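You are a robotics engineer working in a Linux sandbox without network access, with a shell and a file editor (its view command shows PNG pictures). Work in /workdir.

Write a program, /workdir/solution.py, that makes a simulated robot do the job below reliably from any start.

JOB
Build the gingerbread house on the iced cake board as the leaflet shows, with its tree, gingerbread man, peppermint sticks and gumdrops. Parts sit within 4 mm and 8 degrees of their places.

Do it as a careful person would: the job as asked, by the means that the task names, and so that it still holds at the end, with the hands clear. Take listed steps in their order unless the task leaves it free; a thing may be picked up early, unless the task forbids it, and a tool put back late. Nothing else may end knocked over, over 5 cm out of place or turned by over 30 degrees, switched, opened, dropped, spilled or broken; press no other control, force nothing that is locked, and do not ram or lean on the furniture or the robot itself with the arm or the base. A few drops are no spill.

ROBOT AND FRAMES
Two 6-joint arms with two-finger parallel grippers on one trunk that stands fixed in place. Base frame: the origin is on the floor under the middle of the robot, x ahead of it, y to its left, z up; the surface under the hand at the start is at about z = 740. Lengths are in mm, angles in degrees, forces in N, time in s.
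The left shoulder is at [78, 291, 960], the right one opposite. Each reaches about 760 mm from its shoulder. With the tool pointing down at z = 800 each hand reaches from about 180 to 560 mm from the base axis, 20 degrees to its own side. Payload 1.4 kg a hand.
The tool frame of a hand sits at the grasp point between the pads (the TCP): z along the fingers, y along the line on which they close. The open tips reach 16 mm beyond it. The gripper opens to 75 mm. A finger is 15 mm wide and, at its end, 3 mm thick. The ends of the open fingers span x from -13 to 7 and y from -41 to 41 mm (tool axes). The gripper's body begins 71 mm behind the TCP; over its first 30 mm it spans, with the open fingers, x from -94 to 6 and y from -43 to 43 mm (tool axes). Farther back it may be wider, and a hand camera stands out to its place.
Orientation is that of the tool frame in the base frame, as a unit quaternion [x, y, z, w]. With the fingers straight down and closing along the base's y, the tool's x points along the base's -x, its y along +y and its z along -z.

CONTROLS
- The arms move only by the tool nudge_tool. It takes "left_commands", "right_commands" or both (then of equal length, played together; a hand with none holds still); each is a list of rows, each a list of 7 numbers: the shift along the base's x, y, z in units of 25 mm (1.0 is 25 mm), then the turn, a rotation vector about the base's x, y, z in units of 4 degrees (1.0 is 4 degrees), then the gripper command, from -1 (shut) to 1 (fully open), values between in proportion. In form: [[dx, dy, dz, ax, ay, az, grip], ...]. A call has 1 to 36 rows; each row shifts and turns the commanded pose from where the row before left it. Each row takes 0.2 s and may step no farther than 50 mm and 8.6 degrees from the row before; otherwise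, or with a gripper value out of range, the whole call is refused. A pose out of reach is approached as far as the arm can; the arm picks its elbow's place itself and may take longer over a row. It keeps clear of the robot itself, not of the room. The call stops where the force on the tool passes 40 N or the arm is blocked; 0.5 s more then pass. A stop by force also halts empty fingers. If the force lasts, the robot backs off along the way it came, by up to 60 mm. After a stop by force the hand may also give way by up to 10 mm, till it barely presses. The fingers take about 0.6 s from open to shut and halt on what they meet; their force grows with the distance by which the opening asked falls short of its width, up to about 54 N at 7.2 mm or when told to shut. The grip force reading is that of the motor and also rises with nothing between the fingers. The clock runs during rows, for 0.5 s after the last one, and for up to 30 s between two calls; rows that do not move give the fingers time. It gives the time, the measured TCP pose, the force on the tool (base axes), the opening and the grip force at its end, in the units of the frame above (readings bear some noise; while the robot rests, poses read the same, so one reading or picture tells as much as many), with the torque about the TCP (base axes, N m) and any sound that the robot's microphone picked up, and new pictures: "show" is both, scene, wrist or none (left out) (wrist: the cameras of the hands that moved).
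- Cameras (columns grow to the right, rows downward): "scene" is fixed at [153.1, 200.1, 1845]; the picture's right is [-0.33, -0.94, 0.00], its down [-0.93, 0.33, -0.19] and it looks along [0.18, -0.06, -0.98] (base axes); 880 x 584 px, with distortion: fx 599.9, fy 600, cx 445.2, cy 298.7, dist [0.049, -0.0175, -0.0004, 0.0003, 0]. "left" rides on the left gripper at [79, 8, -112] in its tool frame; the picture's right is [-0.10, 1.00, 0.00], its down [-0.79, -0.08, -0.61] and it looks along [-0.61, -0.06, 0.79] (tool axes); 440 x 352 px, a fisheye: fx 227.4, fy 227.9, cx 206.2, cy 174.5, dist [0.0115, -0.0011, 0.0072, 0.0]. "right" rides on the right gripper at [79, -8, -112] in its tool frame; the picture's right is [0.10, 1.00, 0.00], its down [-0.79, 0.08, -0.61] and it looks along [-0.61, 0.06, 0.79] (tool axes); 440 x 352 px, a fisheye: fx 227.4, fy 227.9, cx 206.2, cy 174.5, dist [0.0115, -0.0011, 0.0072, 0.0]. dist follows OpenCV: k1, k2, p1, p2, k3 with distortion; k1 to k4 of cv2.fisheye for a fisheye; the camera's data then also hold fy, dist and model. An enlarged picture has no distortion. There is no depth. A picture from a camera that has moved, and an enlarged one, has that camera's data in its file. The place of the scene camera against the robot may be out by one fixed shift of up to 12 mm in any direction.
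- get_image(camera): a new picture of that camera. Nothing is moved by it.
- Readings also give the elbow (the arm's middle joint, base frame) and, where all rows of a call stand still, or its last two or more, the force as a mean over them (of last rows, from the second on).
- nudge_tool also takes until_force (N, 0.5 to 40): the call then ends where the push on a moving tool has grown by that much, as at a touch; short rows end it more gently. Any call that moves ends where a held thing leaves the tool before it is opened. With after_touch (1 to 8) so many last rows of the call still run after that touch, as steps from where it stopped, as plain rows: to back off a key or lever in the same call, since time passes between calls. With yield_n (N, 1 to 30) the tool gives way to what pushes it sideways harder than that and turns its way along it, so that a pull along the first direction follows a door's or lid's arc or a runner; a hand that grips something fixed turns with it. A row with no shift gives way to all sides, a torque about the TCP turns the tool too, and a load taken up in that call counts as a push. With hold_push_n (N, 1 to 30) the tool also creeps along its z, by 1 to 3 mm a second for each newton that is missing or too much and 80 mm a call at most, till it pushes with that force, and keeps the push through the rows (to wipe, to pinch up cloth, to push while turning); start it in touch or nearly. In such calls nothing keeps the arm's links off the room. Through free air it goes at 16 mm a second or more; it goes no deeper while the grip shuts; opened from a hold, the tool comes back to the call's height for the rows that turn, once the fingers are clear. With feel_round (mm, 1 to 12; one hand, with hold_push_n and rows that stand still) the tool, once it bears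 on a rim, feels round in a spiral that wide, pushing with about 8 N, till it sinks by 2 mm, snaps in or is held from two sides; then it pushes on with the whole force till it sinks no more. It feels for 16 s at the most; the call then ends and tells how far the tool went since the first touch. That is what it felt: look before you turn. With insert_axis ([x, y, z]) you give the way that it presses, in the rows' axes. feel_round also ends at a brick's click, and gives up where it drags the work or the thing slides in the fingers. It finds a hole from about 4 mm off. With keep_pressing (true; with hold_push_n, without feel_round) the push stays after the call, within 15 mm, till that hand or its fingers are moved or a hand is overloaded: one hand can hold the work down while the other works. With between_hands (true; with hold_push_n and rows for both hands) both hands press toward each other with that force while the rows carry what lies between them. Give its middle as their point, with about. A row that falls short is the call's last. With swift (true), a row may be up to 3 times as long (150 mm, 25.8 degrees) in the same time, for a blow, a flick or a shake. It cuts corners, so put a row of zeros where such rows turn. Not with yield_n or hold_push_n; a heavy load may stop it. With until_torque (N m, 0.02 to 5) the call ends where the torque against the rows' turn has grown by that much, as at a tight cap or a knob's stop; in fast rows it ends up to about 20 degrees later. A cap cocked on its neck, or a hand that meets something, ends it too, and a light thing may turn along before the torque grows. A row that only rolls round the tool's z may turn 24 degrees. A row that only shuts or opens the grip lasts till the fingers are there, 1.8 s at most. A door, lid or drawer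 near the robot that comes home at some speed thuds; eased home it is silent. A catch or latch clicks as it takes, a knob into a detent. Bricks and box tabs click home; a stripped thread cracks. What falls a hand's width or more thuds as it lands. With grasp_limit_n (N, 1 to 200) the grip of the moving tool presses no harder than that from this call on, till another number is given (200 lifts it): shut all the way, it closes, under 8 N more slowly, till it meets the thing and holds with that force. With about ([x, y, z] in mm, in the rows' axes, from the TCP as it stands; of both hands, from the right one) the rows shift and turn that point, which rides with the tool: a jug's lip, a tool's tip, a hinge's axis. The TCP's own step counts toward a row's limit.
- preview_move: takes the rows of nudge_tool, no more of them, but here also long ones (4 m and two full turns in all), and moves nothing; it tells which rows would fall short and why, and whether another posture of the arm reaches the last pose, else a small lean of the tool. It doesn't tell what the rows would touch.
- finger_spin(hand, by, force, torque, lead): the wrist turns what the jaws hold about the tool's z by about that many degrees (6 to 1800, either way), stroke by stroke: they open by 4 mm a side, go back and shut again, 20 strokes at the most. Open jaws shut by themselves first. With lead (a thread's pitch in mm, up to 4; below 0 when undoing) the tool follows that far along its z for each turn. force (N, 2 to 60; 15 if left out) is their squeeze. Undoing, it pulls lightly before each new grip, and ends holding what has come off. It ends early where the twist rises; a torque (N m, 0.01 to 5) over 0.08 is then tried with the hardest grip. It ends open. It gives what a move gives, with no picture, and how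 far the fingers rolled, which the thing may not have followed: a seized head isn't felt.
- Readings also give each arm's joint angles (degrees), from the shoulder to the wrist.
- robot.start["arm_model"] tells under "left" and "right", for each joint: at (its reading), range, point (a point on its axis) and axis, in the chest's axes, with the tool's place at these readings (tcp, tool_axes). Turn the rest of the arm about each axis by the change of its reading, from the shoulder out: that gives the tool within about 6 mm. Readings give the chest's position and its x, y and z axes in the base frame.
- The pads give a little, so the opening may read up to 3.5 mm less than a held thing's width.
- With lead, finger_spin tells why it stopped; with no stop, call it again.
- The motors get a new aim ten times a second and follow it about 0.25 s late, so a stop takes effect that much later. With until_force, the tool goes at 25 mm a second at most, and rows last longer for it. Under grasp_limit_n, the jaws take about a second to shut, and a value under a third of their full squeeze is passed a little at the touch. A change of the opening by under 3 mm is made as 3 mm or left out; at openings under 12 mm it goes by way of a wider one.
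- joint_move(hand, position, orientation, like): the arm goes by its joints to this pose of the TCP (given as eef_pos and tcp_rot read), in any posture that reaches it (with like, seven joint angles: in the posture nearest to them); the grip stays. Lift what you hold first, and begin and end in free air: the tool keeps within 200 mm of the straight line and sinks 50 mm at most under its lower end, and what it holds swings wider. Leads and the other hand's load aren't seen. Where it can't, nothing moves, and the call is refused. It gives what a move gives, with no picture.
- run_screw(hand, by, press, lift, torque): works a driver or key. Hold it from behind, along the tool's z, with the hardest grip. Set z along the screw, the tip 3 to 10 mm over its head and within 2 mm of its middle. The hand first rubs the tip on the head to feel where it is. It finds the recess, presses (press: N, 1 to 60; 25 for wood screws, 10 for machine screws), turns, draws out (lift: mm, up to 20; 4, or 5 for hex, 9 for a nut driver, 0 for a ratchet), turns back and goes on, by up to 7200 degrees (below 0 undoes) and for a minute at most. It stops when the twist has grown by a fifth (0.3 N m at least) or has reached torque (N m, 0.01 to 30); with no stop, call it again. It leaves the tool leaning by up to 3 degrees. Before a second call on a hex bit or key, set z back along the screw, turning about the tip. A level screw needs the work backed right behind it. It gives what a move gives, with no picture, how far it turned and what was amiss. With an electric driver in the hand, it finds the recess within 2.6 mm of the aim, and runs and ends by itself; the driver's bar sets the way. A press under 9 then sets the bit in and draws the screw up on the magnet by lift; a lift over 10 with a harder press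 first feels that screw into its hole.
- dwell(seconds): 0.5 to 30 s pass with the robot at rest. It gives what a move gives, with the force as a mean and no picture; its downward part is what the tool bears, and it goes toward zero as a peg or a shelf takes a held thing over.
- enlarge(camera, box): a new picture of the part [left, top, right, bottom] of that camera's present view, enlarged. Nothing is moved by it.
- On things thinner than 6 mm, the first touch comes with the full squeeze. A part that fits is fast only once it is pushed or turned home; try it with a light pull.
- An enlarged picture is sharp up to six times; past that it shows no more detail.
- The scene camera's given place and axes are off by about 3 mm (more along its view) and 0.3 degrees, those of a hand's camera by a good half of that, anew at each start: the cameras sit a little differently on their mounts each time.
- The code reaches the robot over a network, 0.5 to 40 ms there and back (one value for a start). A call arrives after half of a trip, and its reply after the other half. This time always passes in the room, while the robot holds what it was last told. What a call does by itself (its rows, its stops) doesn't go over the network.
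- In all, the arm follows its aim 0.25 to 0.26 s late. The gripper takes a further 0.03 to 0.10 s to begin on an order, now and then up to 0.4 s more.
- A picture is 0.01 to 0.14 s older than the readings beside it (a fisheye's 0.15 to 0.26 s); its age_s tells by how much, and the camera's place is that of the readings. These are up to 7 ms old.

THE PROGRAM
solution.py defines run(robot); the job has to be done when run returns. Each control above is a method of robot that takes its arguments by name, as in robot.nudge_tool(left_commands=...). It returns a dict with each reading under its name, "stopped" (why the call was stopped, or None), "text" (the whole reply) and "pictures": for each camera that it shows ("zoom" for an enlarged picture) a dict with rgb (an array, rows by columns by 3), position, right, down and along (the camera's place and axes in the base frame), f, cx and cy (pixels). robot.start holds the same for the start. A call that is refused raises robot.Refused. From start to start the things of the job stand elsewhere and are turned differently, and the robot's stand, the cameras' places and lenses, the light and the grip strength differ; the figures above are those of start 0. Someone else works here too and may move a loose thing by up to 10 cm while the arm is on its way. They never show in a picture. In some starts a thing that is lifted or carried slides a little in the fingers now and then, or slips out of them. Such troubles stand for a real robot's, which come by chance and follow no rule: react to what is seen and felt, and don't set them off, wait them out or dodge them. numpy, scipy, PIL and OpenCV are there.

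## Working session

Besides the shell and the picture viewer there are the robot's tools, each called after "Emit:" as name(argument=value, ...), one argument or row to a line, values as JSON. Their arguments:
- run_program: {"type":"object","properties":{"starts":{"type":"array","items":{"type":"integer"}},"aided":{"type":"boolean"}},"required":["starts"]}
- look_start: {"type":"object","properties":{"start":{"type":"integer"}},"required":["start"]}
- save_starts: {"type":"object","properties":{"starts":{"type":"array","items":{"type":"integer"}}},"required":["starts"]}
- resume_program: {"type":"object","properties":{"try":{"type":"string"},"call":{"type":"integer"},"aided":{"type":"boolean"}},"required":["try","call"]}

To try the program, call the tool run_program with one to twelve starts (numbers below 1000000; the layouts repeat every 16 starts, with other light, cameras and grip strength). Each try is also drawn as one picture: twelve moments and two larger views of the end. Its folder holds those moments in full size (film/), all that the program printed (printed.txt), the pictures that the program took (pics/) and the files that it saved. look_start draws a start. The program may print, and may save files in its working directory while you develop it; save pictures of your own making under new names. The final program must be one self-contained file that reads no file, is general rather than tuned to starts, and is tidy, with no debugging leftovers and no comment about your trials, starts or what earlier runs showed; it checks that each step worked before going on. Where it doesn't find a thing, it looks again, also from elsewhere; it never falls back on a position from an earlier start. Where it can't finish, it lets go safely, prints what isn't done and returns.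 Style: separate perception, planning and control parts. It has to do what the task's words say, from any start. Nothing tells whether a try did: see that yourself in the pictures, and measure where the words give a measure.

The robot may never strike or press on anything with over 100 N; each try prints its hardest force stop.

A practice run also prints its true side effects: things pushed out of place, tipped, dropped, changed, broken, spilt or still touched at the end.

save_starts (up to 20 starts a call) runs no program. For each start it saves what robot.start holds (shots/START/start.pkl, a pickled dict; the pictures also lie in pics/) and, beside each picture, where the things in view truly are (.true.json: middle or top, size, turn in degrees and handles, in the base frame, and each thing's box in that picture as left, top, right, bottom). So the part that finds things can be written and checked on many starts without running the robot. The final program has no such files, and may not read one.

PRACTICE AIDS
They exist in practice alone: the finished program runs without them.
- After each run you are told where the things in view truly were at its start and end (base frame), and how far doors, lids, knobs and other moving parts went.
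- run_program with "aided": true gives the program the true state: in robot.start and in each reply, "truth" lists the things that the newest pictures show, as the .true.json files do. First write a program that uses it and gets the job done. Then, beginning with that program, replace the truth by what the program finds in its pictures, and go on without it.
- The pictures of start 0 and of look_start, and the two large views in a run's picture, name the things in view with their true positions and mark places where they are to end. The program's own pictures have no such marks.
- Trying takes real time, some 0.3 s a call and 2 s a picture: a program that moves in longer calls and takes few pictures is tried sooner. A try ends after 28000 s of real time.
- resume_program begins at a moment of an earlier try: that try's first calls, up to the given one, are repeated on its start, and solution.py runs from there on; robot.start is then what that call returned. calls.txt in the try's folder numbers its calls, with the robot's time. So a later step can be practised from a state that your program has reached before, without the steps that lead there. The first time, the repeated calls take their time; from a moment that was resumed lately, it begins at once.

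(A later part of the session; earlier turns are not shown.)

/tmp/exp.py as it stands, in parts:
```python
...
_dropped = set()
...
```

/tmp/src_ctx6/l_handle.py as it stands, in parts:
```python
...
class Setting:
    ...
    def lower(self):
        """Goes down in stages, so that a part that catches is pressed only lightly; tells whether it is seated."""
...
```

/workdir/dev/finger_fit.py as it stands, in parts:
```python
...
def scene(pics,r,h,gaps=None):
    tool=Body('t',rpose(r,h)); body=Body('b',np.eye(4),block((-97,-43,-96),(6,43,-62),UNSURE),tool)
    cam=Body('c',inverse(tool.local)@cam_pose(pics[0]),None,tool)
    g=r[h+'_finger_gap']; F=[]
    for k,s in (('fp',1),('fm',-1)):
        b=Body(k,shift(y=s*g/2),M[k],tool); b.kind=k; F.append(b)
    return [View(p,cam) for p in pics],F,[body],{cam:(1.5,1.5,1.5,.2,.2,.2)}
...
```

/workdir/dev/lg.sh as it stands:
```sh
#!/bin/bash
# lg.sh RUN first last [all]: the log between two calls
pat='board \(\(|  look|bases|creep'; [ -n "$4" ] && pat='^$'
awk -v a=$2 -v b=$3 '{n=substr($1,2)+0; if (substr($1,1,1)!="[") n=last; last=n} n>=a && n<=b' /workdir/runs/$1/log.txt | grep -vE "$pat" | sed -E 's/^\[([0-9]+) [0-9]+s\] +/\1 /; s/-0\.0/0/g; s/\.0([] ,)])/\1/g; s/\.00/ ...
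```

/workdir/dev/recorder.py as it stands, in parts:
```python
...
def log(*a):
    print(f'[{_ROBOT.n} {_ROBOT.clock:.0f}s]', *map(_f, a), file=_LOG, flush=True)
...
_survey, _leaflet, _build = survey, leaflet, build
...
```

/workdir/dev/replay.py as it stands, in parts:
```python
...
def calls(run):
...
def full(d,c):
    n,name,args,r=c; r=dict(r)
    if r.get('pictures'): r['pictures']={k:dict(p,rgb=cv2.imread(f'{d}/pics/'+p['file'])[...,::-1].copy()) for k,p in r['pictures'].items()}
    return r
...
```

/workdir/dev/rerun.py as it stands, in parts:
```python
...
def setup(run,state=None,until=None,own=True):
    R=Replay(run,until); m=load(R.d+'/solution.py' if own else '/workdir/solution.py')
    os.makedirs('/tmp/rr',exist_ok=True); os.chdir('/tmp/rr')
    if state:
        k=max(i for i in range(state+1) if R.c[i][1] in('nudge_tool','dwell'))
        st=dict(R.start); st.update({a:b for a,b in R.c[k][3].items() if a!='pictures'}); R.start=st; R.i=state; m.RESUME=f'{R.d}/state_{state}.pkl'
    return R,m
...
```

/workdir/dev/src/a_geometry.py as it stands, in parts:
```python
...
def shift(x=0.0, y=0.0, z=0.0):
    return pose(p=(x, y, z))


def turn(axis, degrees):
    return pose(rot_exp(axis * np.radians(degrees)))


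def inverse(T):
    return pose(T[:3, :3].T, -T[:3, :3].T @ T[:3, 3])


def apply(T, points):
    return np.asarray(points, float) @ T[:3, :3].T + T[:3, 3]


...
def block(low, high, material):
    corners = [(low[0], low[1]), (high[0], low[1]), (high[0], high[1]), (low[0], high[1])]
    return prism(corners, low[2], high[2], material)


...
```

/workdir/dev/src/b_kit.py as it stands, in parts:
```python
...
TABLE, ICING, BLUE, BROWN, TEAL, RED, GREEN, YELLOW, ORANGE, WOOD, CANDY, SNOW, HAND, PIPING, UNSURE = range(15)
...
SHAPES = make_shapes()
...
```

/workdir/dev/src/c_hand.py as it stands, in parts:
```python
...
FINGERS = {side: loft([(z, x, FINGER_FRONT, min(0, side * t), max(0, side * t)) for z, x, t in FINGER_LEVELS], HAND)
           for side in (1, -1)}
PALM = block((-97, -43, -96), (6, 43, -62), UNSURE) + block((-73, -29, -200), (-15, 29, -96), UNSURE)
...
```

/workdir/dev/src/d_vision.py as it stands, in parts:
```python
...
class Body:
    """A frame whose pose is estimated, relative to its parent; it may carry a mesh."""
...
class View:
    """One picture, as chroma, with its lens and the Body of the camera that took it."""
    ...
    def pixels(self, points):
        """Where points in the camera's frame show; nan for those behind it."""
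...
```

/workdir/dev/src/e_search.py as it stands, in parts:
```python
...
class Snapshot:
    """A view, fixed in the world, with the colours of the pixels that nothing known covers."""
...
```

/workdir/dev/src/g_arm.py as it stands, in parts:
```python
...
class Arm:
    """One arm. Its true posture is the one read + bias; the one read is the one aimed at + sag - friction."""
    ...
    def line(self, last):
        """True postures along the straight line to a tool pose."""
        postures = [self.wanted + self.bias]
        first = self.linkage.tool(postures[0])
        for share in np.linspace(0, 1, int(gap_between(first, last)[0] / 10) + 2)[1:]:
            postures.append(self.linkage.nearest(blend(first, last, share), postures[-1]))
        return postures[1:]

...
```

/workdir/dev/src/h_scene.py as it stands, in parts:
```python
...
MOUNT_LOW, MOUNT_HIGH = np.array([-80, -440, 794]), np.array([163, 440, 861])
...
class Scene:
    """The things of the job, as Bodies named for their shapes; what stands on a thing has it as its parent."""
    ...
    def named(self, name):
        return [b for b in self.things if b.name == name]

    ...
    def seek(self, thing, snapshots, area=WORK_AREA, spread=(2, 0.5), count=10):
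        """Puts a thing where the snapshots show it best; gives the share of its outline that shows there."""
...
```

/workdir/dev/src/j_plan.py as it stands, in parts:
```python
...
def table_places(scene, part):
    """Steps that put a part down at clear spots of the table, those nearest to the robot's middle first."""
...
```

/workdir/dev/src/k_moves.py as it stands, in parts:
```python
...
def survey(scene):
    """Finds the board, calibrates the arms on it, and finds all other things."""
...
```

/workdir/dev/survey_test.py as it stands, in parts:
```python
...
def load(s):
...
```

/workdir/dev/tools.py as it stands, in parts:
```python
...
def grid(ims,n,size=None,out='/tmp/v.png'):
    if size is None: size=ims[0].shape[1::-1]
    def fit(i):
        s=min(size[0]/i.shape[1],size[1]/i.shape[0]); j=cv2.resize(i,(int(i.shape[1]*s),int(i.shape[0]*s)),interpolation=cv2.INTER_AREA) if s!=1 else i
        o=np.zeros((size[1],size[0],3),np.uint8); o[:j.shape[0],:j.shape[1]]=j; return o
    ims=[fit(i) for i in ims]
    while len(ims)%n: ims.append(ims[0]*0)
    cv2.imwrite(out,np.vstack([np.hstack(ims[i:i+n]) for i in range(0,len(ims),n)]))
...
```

View /tmp/v.png

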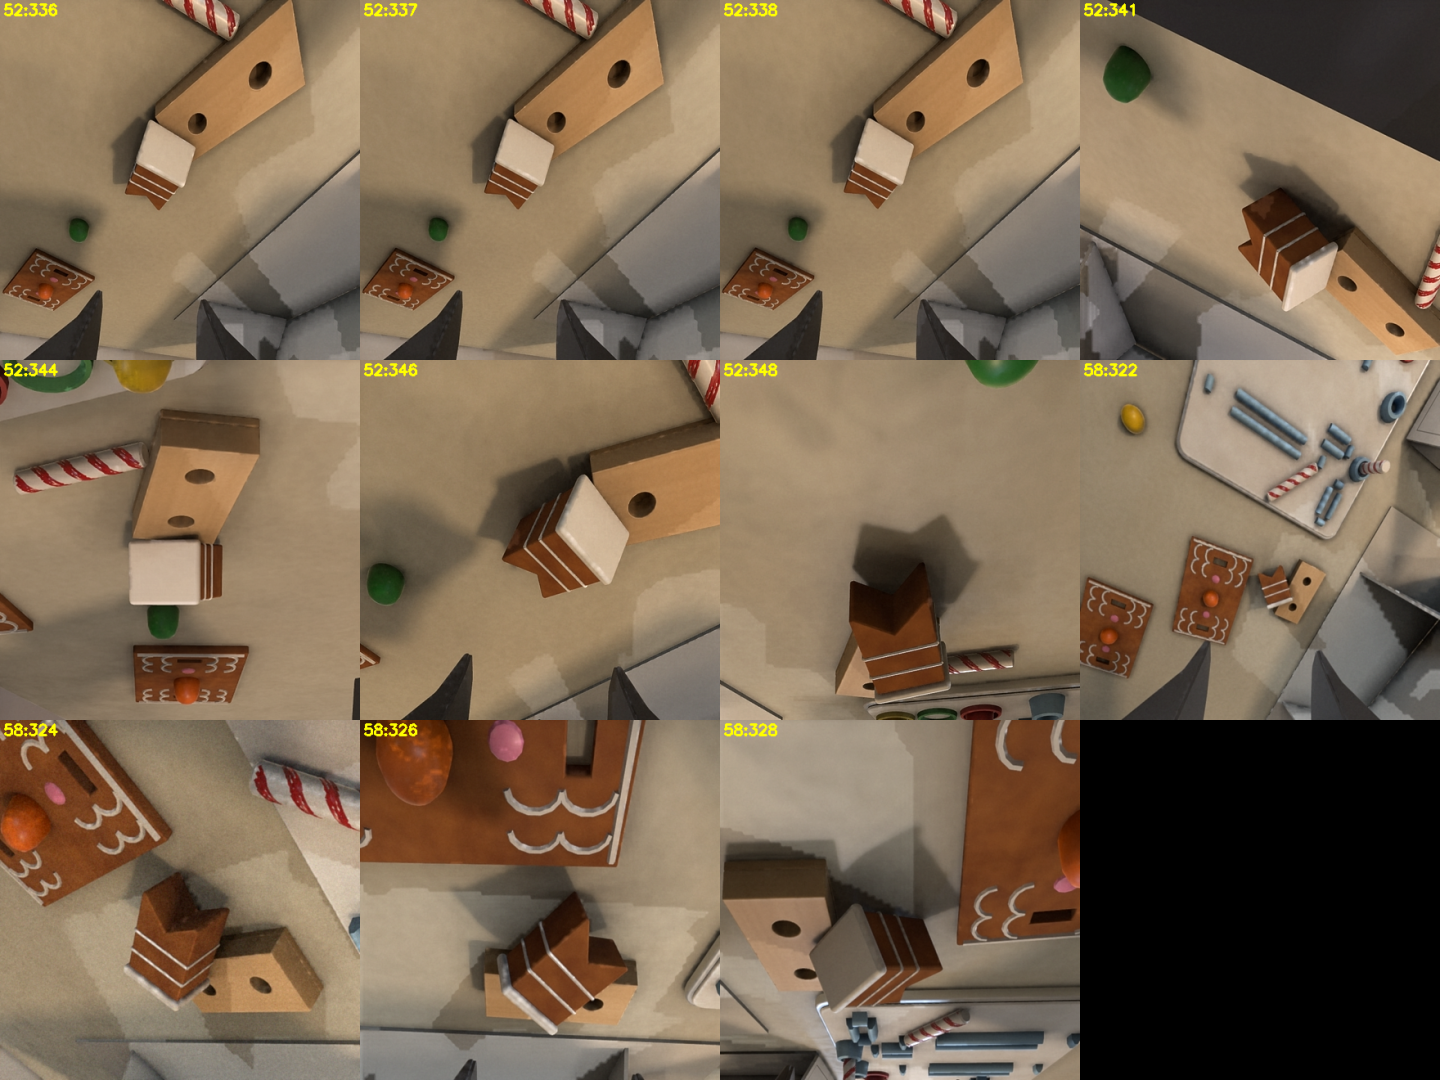

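```bash
cd /workdir/dev; cat rerun.py; cat build.py; cat dbg.py; cat src/g_arm.py
```

```text
"""offline replay of a run with its own (or the current) solution.py, from the start or from a checkpoint"""
from replay import *
import importlib.util
def load(path):
    sp=importlib.util.spec_from_file_location('sol',path); m=importlib.util.module_from_spec(sp); sp.loader.exec_module(m); return m
def setup(run,state=None,until=None,own=True):
    R=Replay(run,until); m=load(R.d+'/solution.py' if own else '/workdir/solution.py')
    os.makedirs('/tmp/rr',exist_ok=True); os.chdir('/tmp/rr')
    if state:
        k=max(i for i in range(state+1) if R.c[i][1] in('nudge_tool','dwell'))
        st=dict(R.start); st.update({a:b for a,b in R.c[k][3].items() if a!='pictures'}); R.start=st; R.i=state; m.RESUME=f'{R.d}/state_{state}.pkl'
    return R,m
def go(R,m):
    try: m.run(R)
    except End: pass
    print(open('/tmp/rr/log.txt').read())
"""build.py [final | extra.py]: joins src/*.py into /workdir/solution.py"""
import sys,glob,re
arg=sys.argv[1] if len(sys.argv)>1 else ''
parts=[]
for f in sorted(glob.glob('/workdir/dev/src/?_*.py')):
    s=open(f).read(); s=re.sub(r'^from [a-z]_\w+ import \*\n+','',s,flags=re.M); parts.append(s.strip('\n'))
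s='\n\n\n'.join(parts)+'\n'
if arg=='final':
    s=re.sub(r'^\s*log\(.*\n','',s,flags=re.M); s=re.sub(r'^.*# DEV\n','',s,flags=re.M)
else:
    if arg: s+='\n\n'+open(arg).read()
    s+=open('/workdir/dev/recorder.py').read()
open('/workdir/solution.py','w').write(s); compile(s,'solution.py','exec'); print(len(s.splitlines()),'lines')
import sys; sys.path.insert(0,'/workdir/dev/src')
from tools import *
from d_vision import *
def cam_pose(p): return pose(Rotation.from_matrix(np.array([p['right'],p['down'],p['along']]).T).as_matrix(),p['position'])
def draw(fit,view,gain=1.6,s=2):
    im=np.clip(bgr(view.rgb)*gain,0,255).astype('u1'); im=cv2.resize(im,None,fx=s,fy=s,interpolation=cv2.INTER_CUBIC)
    for o in fit.outlines:
        if o.view is not view: continue
        px=view.pixels(apply(inverse(view.camera.world)@o.body.world,o.points)); m=o.misses()
        for p,mi,w in zip(px,m,o.weight):
            if np.isfinite(p).all():
                cv2.circle(im,tuple(np.round(((p+0.5)*s-0.5)*16).astype(int)),int(12*s),(0,255,0) if w>0.3 and abs(mi)<1.8 else (0,0,255),-1,cv2.LINE_AA,4)
    return im
from f_kinematics import *

# ======================================================================================
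# Control: one arm with its hand and camera
# ======================================================================================

ROW_MM, ROW_DEGREES, MOST_ROWS = 25.0, 4.0, 36
TRAVEL_PACE, CAREFUL_PACE, FINE_PACE = 34.0, 12.0, 4.0
# Friction and play leave a joint short of its aim by the same amount only if it always comes from the same side.
USUAL_SIDES = np.array([1, 1, 1, -1, 1, 1])
# An arm that swings farther inward meets the mast behind the shoulders.
LEAST_BEND, MOST_SWING = np.radians([9, 92])
RUN_UP = np.radians([0.9, 0.6, 1.2, 1.2, 1.8, 5.0])
FRICTION, SLACK = np.radians([0.1, 0.4, 0.2, 0.55, 0.25, 0.2]), np.radians(0.15)
MOST_SAG = np.radians([1.5, 2.5, 4.0, 3.5, 2.5, 3.0])
CREEP_STEP, CREEP_GAIN, ARRIVED, CLOSE_ENOUGH = 3.0, 0.5, 0.6, 0.25
# A joint that has to turn faster than this (per mm of the way) cannot be kept from turning back.
BRISK = np.radians(0.06)
# How far the tool may fall behind its aim before it counts as held up; the arm presses with about 0.8 N for each mm.
STALL, SOFT_STALL = 4.5, 2.5
# In a yielding move the arm keeps its elbow steady, and so follows a line more closely.
STEADILY = {"yield_n": 30}


class Trouble(Exception):
    """A step did not go as planned."""


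class Stopped(Trouble):
    """The robot stopped a move: the hand has met something, or has lost what it held."""


class FellShort(Trouble):
    """The robot ended a move at a pose that it cannot or will not reach."""


def pose_in(reading, hand):
    return pose(Rotation.from_quat(reading[hand + "_tcp_rot"]).as_matrix(), reading[hand + "_eef_pos"])


def camera_pose(picture):
    axes = np.array([picture["right"], picture["down"], picture["along"]]).T
    return pose(Rotation.from_matrix(axes).as_matrix(), picture["position"])


class Arm:
    """One arm. Its true posture is the one read + bias; the one read is the one aimed at + sag - friction."""

    def __init__(self, robot, hand):
        self.robot, self.hand, self.linkage = robot, hand, Linkage(robot.start, hand)
        picture = robot.start["pictures"][hand]
        self.aim = pose_in(robot.start, hand)
        self.tool = Body(hand + " hand", self.aim, PALM)
        self.camera = Body(hand + " camera", inverse(self.aim) @ camera_pose(picture), parent=self.tool)
        self.fingers = [Body("finger", np.eye(4), FINGERS[side], self.tool) for side in (1, -1)]
        self.links = [Body("link", np.eye(4), block((-36, -36, -30), (36, 36, length + 20), UNSURE))
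                      for length in self.linkage.lengths[:2]]
        self.parts = [self.tool, *self.fingers, *self.links]
        self.lens = View(picture, self.camera)
        self.offsets, self.bias, self.sag, self.sides = np.zeros((4, 6))
        self.opening, self.held = WIDEST, None
        self._note(robot.start)
        self.wanted = self.read

    def _note(self, reading):
        joints = np.radians(np.array(reading[self.hand + "_joint angles"])[Linkage.JOINTS])
        self.read = self.linkage.nearest(pose_in(reading, self.hand), joints)
        self.gap, self.squeeze = reading[self.hand + "_finger_gap"], reading[self.hand + "_finger_force"]
        for side, finger in zip((1, -1), self.fingers):
            finger.local = shift(y=side * self.gap / 2)
        self.set_bias(self.bias)

    def set_bias(self, bias):
        self.bias = bias
        joints, self.tool.local = self.linkage.frames(self.posture)
        for link, first, last in zip(self.links, joints, joints[1:]):
            along = unit(last - first)
            across = unit(np.cross(Z, along))
            link.local = pose(np.c_[across, np.cross(along, across), along], first)

    def adopt_tool_pose(self):
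        """Takes the tool's pose, as pictures have corrected it, for the true one."""
        self.set_bias(self.linkage.nearest(self.tool.local, self.posture) - self.read)

    @property
    def posture(self):
        return self.read + self.bias

    @property
    def aimed(self):
        return self.linkage.nearest(self.aim, self.read)

    @property
    def limits(self):
        limits = self.linkage.limits + self.offsets[:, None]
        limits[0, 1] = MOST_SWING
        limits[2, 0] = self.linkage.crook + LEAST_BEND + max(self.offsets[2], 0)
        return limits

    def _timed(self, postures, pace):
        """Tool poses, one for each row, along the postures: about pace mm apart, closer at both ends."""
        fine = np.vstack([np.linspace(a, b, 16, endpoint=False) for a, b in zip(postures, postures[1:])] + [postures[-1:]])
        T = self.linkage.tool(fine)
        turns = Rotation.from_matrix(T[1:, :3, :3] @ T[:-1, :3, :3].transpose(0, 2, 1)).magnitude()
        steps = np.maximum(np.linalg.norm(np.diff(T[:, :3, 3], axis=0), axis=1), 270 * turns)
        way = np.r_[0, np.cumsum(steps + 1e-9)]
        count = int(np.ceil(way[-1] / pace + min(way[-1] / pace, 2.0)))
        speed = np.minimum(np.minimum(np.arange(count) + 1, count - np.arange(count)), 3)
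        marks = np.cumsum(speed) / speed.sum() * way[-1]
        return list(self.linkage.tool(np.stack([np.interp(marks, way, joint) for joint in fine.T], axis=1)))

    def _send(self, poses, **options):
        for first in range(0, len(poses), MOST_ROWS):
            line = [self.aim, *poses[first:first + MOST_ROWS]]
            rows = [[*((b[:3, 3] - a[:3, 3]) / ROW_MM).tolist(),
                     *(np.degrees(rot_log(b @ inverse(a))) / ROW_DEGREES).tolist(), 2 * self.opening / WIDEST - 1]
                    for a, b in zip(line, line[1:])]
            try:
                reply = self.robot.nudge_tool(**{self.hand + "_commands": rows}, **options)
            except self.robot.Refused as refusal:
                log("REFUSED", refusal)
                self.wanted = self.read
                raise FellShort(str(refusal)) from refusal
            self._note(reply)
            self.aim = line[-1]
            if reply["stopped"] or "out of reach" in reply["text"]:
                log("INTERRUPTED", self.hand, reply["stopped"], [l for l in reply["text"].split("\n") if "reach" in l])
                self.aim, self.wanted = self.linkage.tool(self.read), self.read
                raise Stopped(reply["stopped"]) if reply["stopped"] else FellShort(f"the {self.hand} arm does not reach")

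    def _aims(self, postures):
        """The aims for true postures: each joint is led by its friction, in the way that it turns next."""
        aims = []
        for posture in np.array(postures) - self.bias:
            self.sides = np.clip(self.sides + (posture - self.wanted) / SLACK, -1, 1)
            aims += [q - self.sag + FRICTION * self.sides for q in (self.wanted, posture)]
            self.wanted = posture
        low, high = self.linkage.limits.T + np.radians([[0.4], [-0.4]])
        low[2] = self.linkage.crook + 0.75 * LEAST_BEND
        return np.clip(aims, low, high)

    def follow(self, *legs, **options):
        """Each leg is (true postures, pace); the arm pauses at the end of each."""
        poses, last = [], self.aimed
        for postures, pace in legs:
            aims = np.vstack([last, self._aims(postures)])
            poses += self._timed(aims, pace)
            poses, last = poses + poses[-1:], aims[-1]
        self._send(poses, **options)

    def line(self, last):
        """True postures along the straight line to a tool pose."""
        postures = [self.wanted + self.bias]
        first = self.linkage.tool(postures[0])
        for share in np.linspace(0, 1, int(gap_between(first, last)[0] / 10) + 2)[1:]:
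            postures.append(self.linkage.nearest(blend(first, last, share), postures[-1]))
        return postures[1:]

    def _onward(self, track, point, step, sides, gain):
        """Turns of the joints, none against its side, that move a point of the tool by a step and towards its track."""
        T, slopes = self.linkage.slopes(self.posture)
        miss = pose_twist(inverse(T @ shift(*point)) @ track @ shift(*point))
        miss[:3] *= max(1 - CLOSE_ENOUGH / (np.linalg.norm(miss[:3]) + 1e-9), 0)
        slopes[:3] += np.cross(slopes[3:].T, point).T
        weights = np.repeat((1, 45), 3)[:, None]
        forward = np.r_[step @ T[:3, :3], 0, 0, 0]
        plain = np.linalg.lstsq(weights * slopes, forward, rcond=None)[0]
        wish = weights[:, 0] * (forward + gain * miss * np.repeat((1, 0.5), 3))
        return sides * nnls(np.vstack([weights * slopes, 10 * np.eye(6)]) * sides, np.r_[wish, 10 * plain])[0]

    def creep(self, first, last, point=(0, 0, 0), stall=STALL):
        """Goes along the line between two true tool poses in short steps, keeping a point of the tool on its track.

        No joint turns back on the way, so that friction and play stay taken up. Tells whether the point arrived; it has
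        not if it fell behind by stall.
        """
        start, way = apply(first, point), apply(last, point) - apply(first, point)
        heading, length = unit(way), np.linalg.norm(way)

        def progress(read):
            return (apply(self.linkage.tool(read + self.bias), point) - start) @ heading

        if progress(self.wanted) < progress(self.read):
            self.wanted = self.read
        rates = self.posture - self.linkage.nearest(shift(*-heading) @ self.tool.world, self.posture)
        sides = np.where(np.where(np.abs(rates) > BRISK, rates, self.sides) < 0, -1, 1)
        while (done := progress(self.read)) < length - ARRIVED:
            behind, step = progress(self.wanted) - done, np.clip(length - done, 1.5, CREEP_STEP)
            if behind > stall:
                return False
            turns = self._onward(blend(first, last, done / length), point, step * heading, sides, CREEP_GAIN * (behind < 2))
            aims = np.array([self.aimed, self._aims([self.wanted + self.bias + turns])[-1]])
            self._send(self._timed(aims, 1.5 * CAREFUL_PACE), **STEADILY)
            miss = apply(self.tool.world, point) - start - progress(self.read) * heading  # DEV
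            log("      creep", progress(self.read), progress(self.wanted) - progress(self.read), miss, np.degrees(turns))
            if progress(self.read) - done > 0.7 * step:
                self._take_stock()
        return True

    def _take_stock(self):
        """Notes how far the joints hang off their aims, now that nothing holds the tool up."""
        self.sag, self.wanted = self.read - self.aimed + FRICTION * self.sides, self.read

    def run_up(self, posture, heading=-Z):
        """The posture from which to come to rest at this one, ready to move on along the heading."""
        T = self.linkage.tool(posture)
        rates = (self.linkage.nearest(shift(*(32 * heading)) @ T, posture) - posture) / 4
        sides = np.where(np.abs(rates) > np.radians(0.05), np.sign(rates), USUAL_SIDES)
        return posture - rates - RUN_UP * sides

    def settle(self, posture, heading=-Z, route=(), **options):
        """Comes to rest at a true posture in free air, by way of the route and a run-up."""
        legs = [([*route, self.run_up(posture, heading)], TRAVEL_PACE), ([posture], 2 * FINE_PACE)]
        self.follow(*legs, **options)
        self._take_stock()
        if np.any(np.abs(self.sag) > MOST_SAG):
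            log("RESYNC", self.hand, np.degrees(self.sag))
            self.aim, self.sag = self.linkage.tool(self.read + FRICTION * self.sides), np.zeros(6)

    def close_in(self, T, heading):
        """Comes to rest at a true tool pose nearby."""
        self.settle(self.linkage.nearest(T, self.posture), heading, **STEADILY)

    def relax(self):
        """Takes the aim back to where the tool is held up, so that it no longer presses."""
        self.wanted, self.sides = self.read, np.zeros(6)
        self._send(self._timed(np.array([self.aimed, self.read - self.sag]), CAREFUL_PACE), **STEADILY)

    def grip(self, opening, rows=3, **options):
        self.opening = float(opening)
        self._send([self.aim] * rows, **options)

    def picture(self, box=None):
        if box is None:
            return View(self.robot.get_image(camera=self.hand)["pictures"][self.hand], self.camera)
        return View(self.robot.enlarge(camera=self.hand, box=[int(v) for v in box])["pictures"]["zoom"], self.camera)

    def close_up(self, points, margin=14, least=84):
        """An enlarged picture of the part of the view that holds these points of the world."""
        pixels = self.lens.pixels(apply(inverse(self.camera.world), points))
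        pixels = pixels[np.isfinite(pixels[:, 0])]
        if not len(pixels):
            return self.picture()
        low, high = (np.clip(p, (50, 0), (370, 205)) for p in (pixels.min(axis=0) - margin, pixels.max(axis=0) + margin))
        half = np.clip((high - low) / 2, least / 2, 115)
        middle = np.clip((low + high) / 2, half, self.lens.size - half)
        return self.picture([*(middle - half), *(middle + half)])
```

```bash
cd /workdir/dev; cat > grab.py <<'E'
"""grab.py RUN STATE UNTIL : replays a run with its own program and pickles the arguments of every seek (to /tmp/seek_RUN.pkl)"""
from rerun import *
import copy as cp
run,state,until=sys.argv[1],int(sys.argv[2]),int(sys.argv[3])
R,m=setup(run,state,until); sys.modules['sol']=m
out=[]; seek=m.Scene.seek
def spy(scene,thing,snaps,*a,**k):
    B=[*scene.things,scene.mount,*(b for a_ in scene.arms for b in a_.parts)]
    out.append(dict(n=m._ROBOT.n,thing=B.index(thing),bodies=[(b.name,b.local,B.index(b.parent) if b.parent in B else None) for b in B],args=a,kw=k,fallen=thing in scene.fallen,table=scene.table,far=scene.far_edge,
        snaps=[(s.view.n,s.view.camera.world,s.tint,s.free>0.5) for s in snaps],truth=m._ROBOT.truth))
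    return seek(scene,thing,snaps,*a,**k)
m.Scene.seek=spy
if len(sys.argv)>4: m._dropped.update(sys.argv[4].split(','))
try: m.run(R)
except End: pass
pickle.dump(out,open(f'/tmp/seek_{run}.pkl','wb')); print(open('/tmp/rr/log.txt').read()[-1500:])
E
sed -i 's/^R,m=setup(run,state,until); sys.modules\[.sol.\]=m/R,m=setup(run,state,until)/' grab.py
cat > /tmp/patchrun.py <<'E'
E
grep -n "STATE" /workdir/runs/047_start52/log.txt /workdir/runs/047_start58/log.txt | cut -c1-120; ls /workdir/runs/047_start52
```

```text
/workdir/runs/047_start52/log.txt:38:[78 172s] STATE 78 cpu 39.55
/workdir/runs/047_start52/log.txt:94:[141 248s] STATE 141 cpu 51.30
/workdir/runs/047_start52/log.txt:162:[225 368s] STATE 225 cpu 75.42
/workdir/runs/047_start52/log.txt:234:[312 473s] STATE 312 cpu 88.58
/workdir/runs/047_start58/log.txt:35:[80 167s] STATE 80 cpu 33.61
/workdir/runs/047_start58/log.txt:139:[204 360s] STATE 204 cpu 64.80
/workdir/runs/047_start58/log.txt:212:[296 508s] STATE 296 cpu 89.95
calls.pkl
calls.txt
film
film.png
fits
log.txt
looks.pkl
pics
printed.txt
solution.py
state_141.npy
state_141.pkl
state_225.npy
state_225.pkl
state_312.npy
state_312.pkl
state_78.npy
state_78.pkl
```

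```bash
cd /workdir/dev; python3 - <<'E'
s=open('grab.py').read()
s=s.replace("if len(sys.argv)>4: m._dropped.update(sys.argv[4].split(','))","""m._dropped.update(['red gumdrop','stick'])
def job(robot):
    scene=m.Scene([m.Arm(robot,h) for h in ('left','right')]); m.survey(scene); m._build(scene,m.table_places(scene,scene.named('chimney')[0])[:1])
m._run=job""")
open('grab.py','w').write(s)
E
(./py grab.py 047_start52 312 350 | cut -c1-200 | tail -6; ./py grab.py 047_start58 296 338 | cut -c1-200| tail -6) 2>&1; ls -la /tmp/seek_*
```

```text
[336 507s] seek chimney ((0.46,367,-251,90,0),(0.44,362,-251,75,0),(0.44,365,-250,90,0),(0.42,366,-254,176,1),(0.41,366,-253,173,1),(0.38,365,-254,170,1)) 102
[337 507s] seek chimney ((0.44,365,-250,90,0),(0.44,363,-250,75,0),(0.43,366,-249,105,0),(0.42,364,-250,90,0),(0.42,360,-250,60,0),(0.41,366,-254,173,1)) 102
[338 507s] seek chimney ((0.51,364,-254,175,1),(0.49,364,-254,174,1),(0.46,365,-254,176,1),(0.45,361,-249,60,0),(0.44,364,-250,90,0),(0.44,364,-250,75,0)) 102
[348 563s] seek chimney ((0.28,370,-252,172,1),(0.28,370,-252,172,1),(0.27,370,-252,171,1),(0.23,381,-207,-19,1),(0.23,351,-230,0,0),(0.21,391,-234,-106,1)) 36
[350 573s] seek chimney ((0.45,362,-242,169,1),(0.44,364,-249,75,0),(0.44,360,-248,60,0),(0.44,362,-250,47,0),(0.47,362,-259,75,0),(0.42,360,-250,34,0)) 102

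    scene=m.Scene([m.Arm(robot,h) for h in ('left','right')]); m.survey(scene); m._build(scene,m.table_places(scene,scene.named('chimney')[0])[:1])
                                                                                ~~~~~~~~^^^^^^^^^^^^^^^^^^^^^^^^^^^^^^^^^^^^^^^^^^^^^^^^^^^^^^^^^^^
  File "/workdir/runs/047_start58/solution.py", line 2518, in build
    raise Trouble(f"the {steps[0].name} is out of reach")
sol.Trouble: the chimney is out of reach

-rw-r--r-- 1 agent agent 2934277 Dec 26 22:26 /tmp/seek_047_start52.pkl
-rw-r--r-- 1 agent agent 2158441 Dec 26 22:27 /tmp/seek_047_start58.pkl
```

```bash
cd /workdir/dev; cat > seeks.py <<'E'
"""the seeks that grab.py has saved, restored with the present code"""
from looks import *
import builtins,time; builtins.log=lambda *a: None
def mesh_of(name,side=[1]):
    if name=='mount': return block(MOUNT_LOW,MOUNT_HIGH,HAND)
    if name.endswith(' hand'): return PALM
    if name=='finger': side[0]*=-1; return FINGERS[-side[0]]
    if name=='link': return block((-36,-36,-30),(36,36,280),UNSURE)
    return SHAPES[name]
def seeks(run):
    d,C=calls(run); C={c[0]:c for c in C}; out=[]
    for r in pickle.load(open(f'/tmp/seek_{run}.pkl','rb')):
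        B=[Body(n,T,mesh_of(n)) for n,T,p in r['bodies']]
        for b,(_,_,p) in zip(B,r['bodies']): b.parent=None if p is None else B[p]
        S=Scene.__new__(Scene); k=[b.name for b in B].index('mount'); S.things=B[:k]; S.mount=B[k]; S.board=B[0]; S.unseen=[]; S.table=r['table']; S.far_edge=r['far']; S.arms=[]
        thing=B[r['thing']]; S.fallen={thing} if r['fallen'] else set(); snaps=[]
        for n,T,tint,free in r['snaps']:
            s=Snapshot.__new__(Snapshot); s.view=View(list(full(d,C[n])['pictures'].values())[0],Body('camera',T)); s.view.n=n; s.tint=tint; s.free=np.float32(free); snaps.append(s)
        out.append((r['n'],S,thing,snaps,r['args'],r['kw'],r['truth']))
    return out
def overlay(S,thing,snaps,others=True):
    ims=[]
    for s in snaps:
        v=s.view; im=np.clip(v.rgb[...,::-1]*(150/max(np.percentile(v.rgb,80),30))*(0.6+0.4*s.free[...,None]),0,255).astype('u1').copy()
        for b in [thing]:
            e=apply(inverse(v.camera.world)@b.world,b.mesh.ends); px=v.pixels(e)
            for a,c in px:
                if np.isfinite([a,c]).all(): cv2.line(im,tuple(a.round().astype(int).tolist()),tuple(c.round().astype(int).tolist()),(0,255,0),1)
        pad=np.zeros((440,440,3),'u1'); pad[:im.shape[0],:im.shape[1]]=im[:440,:440]; cv2.putText(pad,str(v.n),(4,18),0,0.6,(0,255,255),2); ims.append(pad)
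    return ims
E
cat > t.py <<'E'
from seeks import *
ims=[]
for run,ns,guess in (('047_start52',(336,348),shift(367,-213,740)@turn(Z,177)),('047_start58',(322,328),shift(475,-96,740)@turn(Z,12))):
  for n,S,thing,snaps,a,k,truth in seeks(run):
    if n in ns:
        t=truth['things'] if isinstance(truth,dict) else truth
        print(n,a,[(x['name'],x['centre'],x['yaw'],x['tilt']) for x in t if 'chimney' in x['name'] or 'holder' in x['name']],S.named('stick holder')[0].position)
        thing.local=guess; ims+=overlay(S,thing,snaps)
grid(ims,5,(330,330))
E
./py t.py
```

```text
336 (array([[ 238.98, -359.74],
       [ 498.98,  -99.74]]), (4, 1)) [('gingerbread chimney', [381.0, -206.0, 763.0], 177.0, 67)] [ 390.08 -162.37  740.  ]
348 (array([[ 339.35, -278.67],
       [ 389.35, -228.67]]), (3, 0.7), 4) [('gingerbread chimney', [381.0, -206.0, 763.0], 177.0, 67)] [ 390.08 -162.37  740.  ]
322 (array([[ 316.28, -205.41],
       [ 576.28,   54.59]]), (4, 1)) [('gingerbread chimney', [472.0, -96.0, 763.0], 46.0, 70)] [509.28 -93.97 740.  ]
328 (array([[ 430.17, -103.76],
       [ 480.17,  -53.76]]), (3, 0.7), 4) [('gingerbread chimney', [472.0, -96.0, 763.0], 46.0, 70)] [509.28 -93.97 740.  ]
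```

View /tmp/v.png

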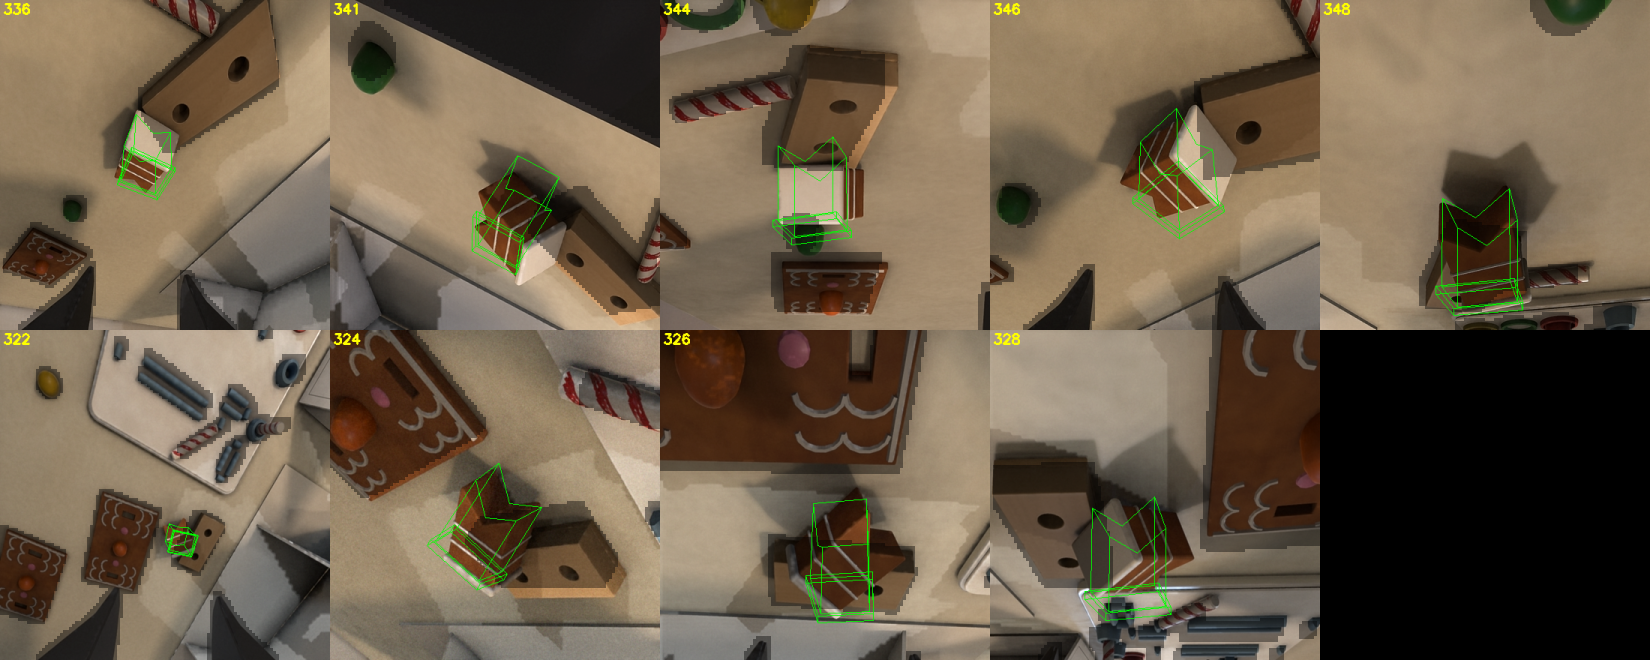

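```bash
cd /workdir/dev; grep -H -E "INTERRUPTED" /workdir/runs/0{29,38}_*/log.txt | cut -c15-220
```

```text
029_start33/log.txt:[197 360s] INTERRUPTED left stopped in row 3 (left hand): the held thing left the tool; the commanded pose is now the measured one ()
029_start36/log.txt:[159 346s] INTERRUPTED right None (right hand out of reach, approached as far as the arm can: row 22 (row 22: the arm would meet the robot's body; short by 25.0 mm and 4.0 degrees))
029_start36/log.txt:[160 346s] INTERRUPTED right None (right hand out of reach, approached as far as the arm can: row 1 (row 1: the arm would meet the robot's body; short by 5.0 mm and 1.0 degrees))
029_start36/log.txt:[161 347s] INTERRUPTED right None (right hand out of reach, approached as far as the arm can: row 1 (row 1: the arm would meet the robot's body; short by 4.0 mm and 1.0 degrees))
038_start51/log.txt:[745 988s] INTERRUPTED right stopped in row 11 (right hand): the held thing left the tool; the commanded pose is now the measured one ()
038_start52/log.txt:[159 345s] INTERRUPTED right None (right hand out of reach, approached as far as the arm can: row 21 (row 21: the arm would meet the robot's body; short by 18.0 mm and 1.0 degrees))
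038_start52/log.txt:[160 346s] INTERRUPTED right None (right hand out of reach, approached as far as the arm can: row 2 (row 2: the arm would meet the robot's body; short by 18.0 mm and 4.0 degrees))
038_start52/log.txt:[496 710s] INTERRUPTED right stopped in row 1 (right hand): the held thing left the tool; the commanded pose is now the measured one ()
038_start52/log.txt:[499 713s] INTERRUPTED right None (right hand out of reach, approached as far as the arm can: row 2 (row 2: the arm would meet the robot's body; short by 4.0 mm and 0.0 degrees))
038_start52/log.txt:[948 1322s] INTERRUPTED left None (left hand out of reach, approached as far as the arm can: row 7 (row 7: the arm would meet the robot's body; short by 6.0 mm and 1.0 degrees))
038_start53/log.txt:[379 592s] INTERRUPTED right None (right hand out of reach, approached as far as the arm can: row 13 (row 13: the arm would meet the robot's body; short by 9.0 mm and 2.0 degrees))
038_start53/log.txt:[719 924s] INTERRUPTED left None (left hand out of reach, approached as far as the arm can: row 1 (row 1: the arm would meet the robot's body; short by 1.0 mm and 0.0 degrees))
038_start53/log.txt:[728 948s] INTERRUPTED left None (left hand out of reach, approached as far as the arm can: row 4 (row 4: the arm would meet the robot's body; short by 13.0 mm and 1.0 degrees))
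038_start53/log.txt:[1390 1776s] INTERRUPTED right stopped in row 6 (right hand): the arm was blocked (forearm on something outside); the commanded pose is now the measured one ()
038_start58/log.txt:[277 437s] INTERRUPTED right None (right hand out of reach, approached as far as the arm can: row 29 (row 29: the arm would meet the robot's body; short by 4.0 mm and 1.0 degrees))
038_start59/log.txt:[1128 1401s] INTERRUPTED right stopped in row 10 (right hand): the held thing left the tool; the commanded pose is now the measured one ()
038_start60/log.txt:[92 196s] INTERRUPTED right stopped in row 2 (right hand): the held thing left the tool; the commanded pose is now the measured one ()
038_start60/log.txt:[1088 1319s] INTERRUPTED left None (left hand out of reach, approached as far as the arm can: row 30 (row 30: joint 4 at its end (1 is at the shoulder); short by 7.0 mm and 2.0 degrees))
038_start60/log.txt:[1090 1326s] INTERRUPTED left None (left hand out of reach, approached as far as the arm can: row 2 (row 2: joint 4 at its end (1 is at the shoulder); short by 7.0 mm and 2.0 degrees))
038_start60/log.txt:[1093 1329s] INTERRUPTED left None (left hand out of reach, approached as far as the arm can: row 3 (row 3: joint 4 at its end (1 is at the shoulder); short by 4.0 mm and 0.0 degrees))
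```

```bash
cd /workdir/dev; W=200 ./lg.sh 047_start53 465 500 all | grep -v creep | head -40
```

```text
471 seek chimney ((0.95,421,-153,-165,0),(0.37,424,-182,-145,1),(0.37,422,-183,-146,1),(0.37,422,-183,-146,1),(0.36,422,-154,-56,1),(0.33,395,-141,34,1)) 58
471 PLAN chimney right 2 0 20 [0.6 0 -0.8 -4.5 0 44.4] 
471 PICK chimney lies True [401.8 -166.5 756.8] [-0.8 -0.6 0] TRUE (((399,-157,757),35,87))
474 look chimney (60,1) (60,1) hand [-1.1 -0.1 -0.9] thing [0 -0.9 0.6] 0.50
476 look chimney (41,0.95) (41,0.95) hand [-0.6 -0.1 -0.3] thing [0 -0.5 0.7] 0.80
478 look chimney (29,0.91) (29,0.91) hand [0.1 -0.5 0] thing [0 -0.3 0] 0
478 hover 10 [-1.4 -1.1 0.1] [-0.1 0 0]
483 look chimney (0,0) (0,0) hand [0 0 0] thing [0 0 0] 0
483 TROUBLE Lost lost sight of the chimney
488 seek chimney ((0.92,425,-153,-168,0),(0.89,390,-175,45,0),(0.65,394,-140,-55,0),(0.57,385,-174,120,1),(0.50,387,-155,-2,0),(0.52,385,-172,120,1)) 75
492 seek chimney ((0.86,420,-153,-165,0),(0.86,420,-152,-165,0),(0.86,420,-152,-150,0),(0.85,421,-152,-179,0),(0.35,383,-176,38,0),(0.33,402,-166,-145,2)) 58
492 PLAN chimney right 2 0 20 [0.6 0 -0.8 -4.5 0 44.4] 
492 PICK chimney lies True [401 -165.8 756.9] [-0.8 -0.6 0] TRUE (((399,-157,757),35,87))
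494 look chimney (62,0.98) (62,0.98) hand [-1.5 0 -1.3] thing [0 0 -0.2] 0.40
496 look chimney (41,0.95) (41,0.95) hand [-1 -0.1 -0.5] thing [0 -0.6 0.8] 1
498 look chimney (29,0.91) (29,0.91) hand [0.4 -0.3 0.3] thing [0 -0.2 0] 0
498 hover 10 [-1.7 -1.3 1] [0.2 -0.1 0.1]
```

```bash
cd /workdir/dev; cat > t.py <<'E'
from replay import *
for run,n,h in (('029_start33',197,'left'),('038_start51',745,'right'),('038_start52',496,'right'),('038_start59',1128,'right'),('038_start60',92,'right')):
    d,C=calls(run); print(run)
    for c in C[n-9:n+1]:
        r=c[3]
        if h+'_eef_pos' in r and h+'_commands' in c[2]: print('   ',c[0],len(c[2][h+'_commands']),round(r['clock'],1),np.round(r[h+'_eef_pos']),r[h+'_finger_gap'],r[h+'_finger_force'],[l for l in r['text'].split('\n') if 'sound' in l.lower() or 'heard' in l.lower()])
E
./py t.py; for x in "029_start33 185 200" "038_start52 488 500" "038_start60 85 100"; do ./lg.sh $x | head -8; done
```

```text
029_start33
    188 11 351.1 [234. 490. 834.] 49.6 0.0 []
    190 10 354.0 [234. 492. 799.] 49.6 0.1 []
    192 1 355.1 [234. 492. 796.] 49.6 0.1 []
    193 1 355.8 [233. 491. 793.] 49.6 0.0 []
    194 1 356.5 [234. 492. 791.] 49.6 0.1 []
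    195 1 357.2 [233. 491. 788.] 49.6 0.1 []
    197 3 360.1 [234. 493. 788.] 25.6 0.0 ['heard: crash']
038_start51
    737 3 974.0 [ 367. -374.  783.] 29.1 4.4 []
    738 1 974.7 [ 369. -374.  789.] 29.1 4.2 []
    739 1 975.5 [ 368. -374.  792.] 29.1 4.4 []
    740 1 976.2 [ 368. -374.  796.] 29.1 3.7 []
    741 1 977.0 [ 368. -374.  798.] 29.1 4.0 []
    742 6 978.7 [ 366. -374.  816.] 29.1 3.5 []
    745 25 988.3 [ 454. -166.  910.] 13.5 0.1 ['heard: thud']
038_start52
    487 1 700.9 [ 210. -214.  772.] 39.4 0.0 []
    488 1 701.6 [ 210. -213.  768.] 39.4 0.1 []
    489 1 702.4 [ 210. -213.  765.] 39.4 0.0 []
    490 1 703.1 [ 210. -213.  764.] 39.4 0.0 []
    492 3 705.8 [ 210. -213.  763.] 19.5 5.6 []
    493 1 706.6 [ 210. -213.  767.] 19.5 5.9 []
    494 1 707.3 [ 210. -213.  771.] 19.5 5.9 []
    495 1 708.0 [ 210. -214.  774.] 19.5 5.9 []
    496 1 709.7 [ 210. -214.  778.] 11.5 3.3 []
038_start59
    1119 1 1390.0 [ 548. -330.  766.] 39.6 0.0 []
    1121 3 1392.6 [ 549. -330.  765.] 18.4 3.7 []
    1122 2 1393.5 [ 548. -330.  770.] 18.4 5.0 []
    1123 1 1394.2 [ 547. -329.  772.] 18.4 4.8 []
    1124 1 1394.9 [ 548. -330.  775.] 18.4 4.8 []
    1125 1 1395.7 [ 547. -330.  779.] 18.4 4.7 []
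    1126 6 1397.4 [ 551. -330.  797.] 18.4 4.8 []
    1128 36 1401.4 [ 415. -318. 1039.] 0.0 17.0 ['heard: thud']
038_start60
    83 9 184.6 [506. -23. 782.] 41.1 0.0 []
    85 1 185.7 [506. -22. 779.] 41.1 0.1 []
    86 1 186.4 [506. -23. 775.] 41.1 0.0 []
    87 1 187.1 [506. -22. 773.] 41.1 0.1 []
    88 1 187.8 [506. -22. 771.] 41.1 0.1 []
    90 3 190.7 [507. -22. 770.] 21.1 4.8 []
    91 16 194.4 [476. -20. 774.] 20.3 2.0 []
    92 2 196.2 [481. -20. 779.] 4.7 0.0 []
185 STATE 185 cpu 104.38
185 PLAN door left 4.20 0 [0 0.5 -0.9 0 -3.5 35.1]
191 hover 10 [-0.5 0.6 0.1] [0.3 0 -0.2]
196 down [-0.7 0.6 -0.1]
197 INTERRUPTED left stopped in row 3 (left hand): the held thing left the tool; the commanded pose is now the measured one ()
197 TROUBLE stopped in row 3 (left hand): the held thing left the tool; the commanded pose is now the measured one
198 PLAN door left 4.30 0 [0 0.6 -0.8 0 -4 34.7]
491 down [-0.4 0.5 0.7] 39.40 0
492 gripped 19.50 5.60
496 INTERRUPTED right stopped in row 1 (right hand): the held thing left the tool; the commanded pose is now the measured one ()
496 TROUBLE Stopped stopped in row 1 (right hand): the held thing left the tool; the commanded pose is now the measured one
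499 INTERRUPTED right None (right hand out of reach, approached as far as the arm can: row 2 (row 2: the arm would meet the robot's body; short by 4 mm and 0 degrees))
499 GIVEN UP the right arm does not reach
500 STATE 500 cpu 598.51
500 PLAN lower tree half left 0.10 0 20 [0 0 -1 0 0 38] 
89 down [0.5 -0.4 0.6] 41.10 0.10
90 gripped 21.10 4.80
92 INTERRUPTED right stopped in row 2 (right hand): the held thing left the tool; the commanded pose is now the measured one ()
92 TROUBLE Stopped stopped in row 2 (right hand): the held thing left the tool; the commanded pose is now the measured one
95 rehearsed 0
96 STATE 96 cpu 79.68
96 PLAN wall left 0.90 0 20 [0.4 0 -0.9 -3 0 57.3] 
```

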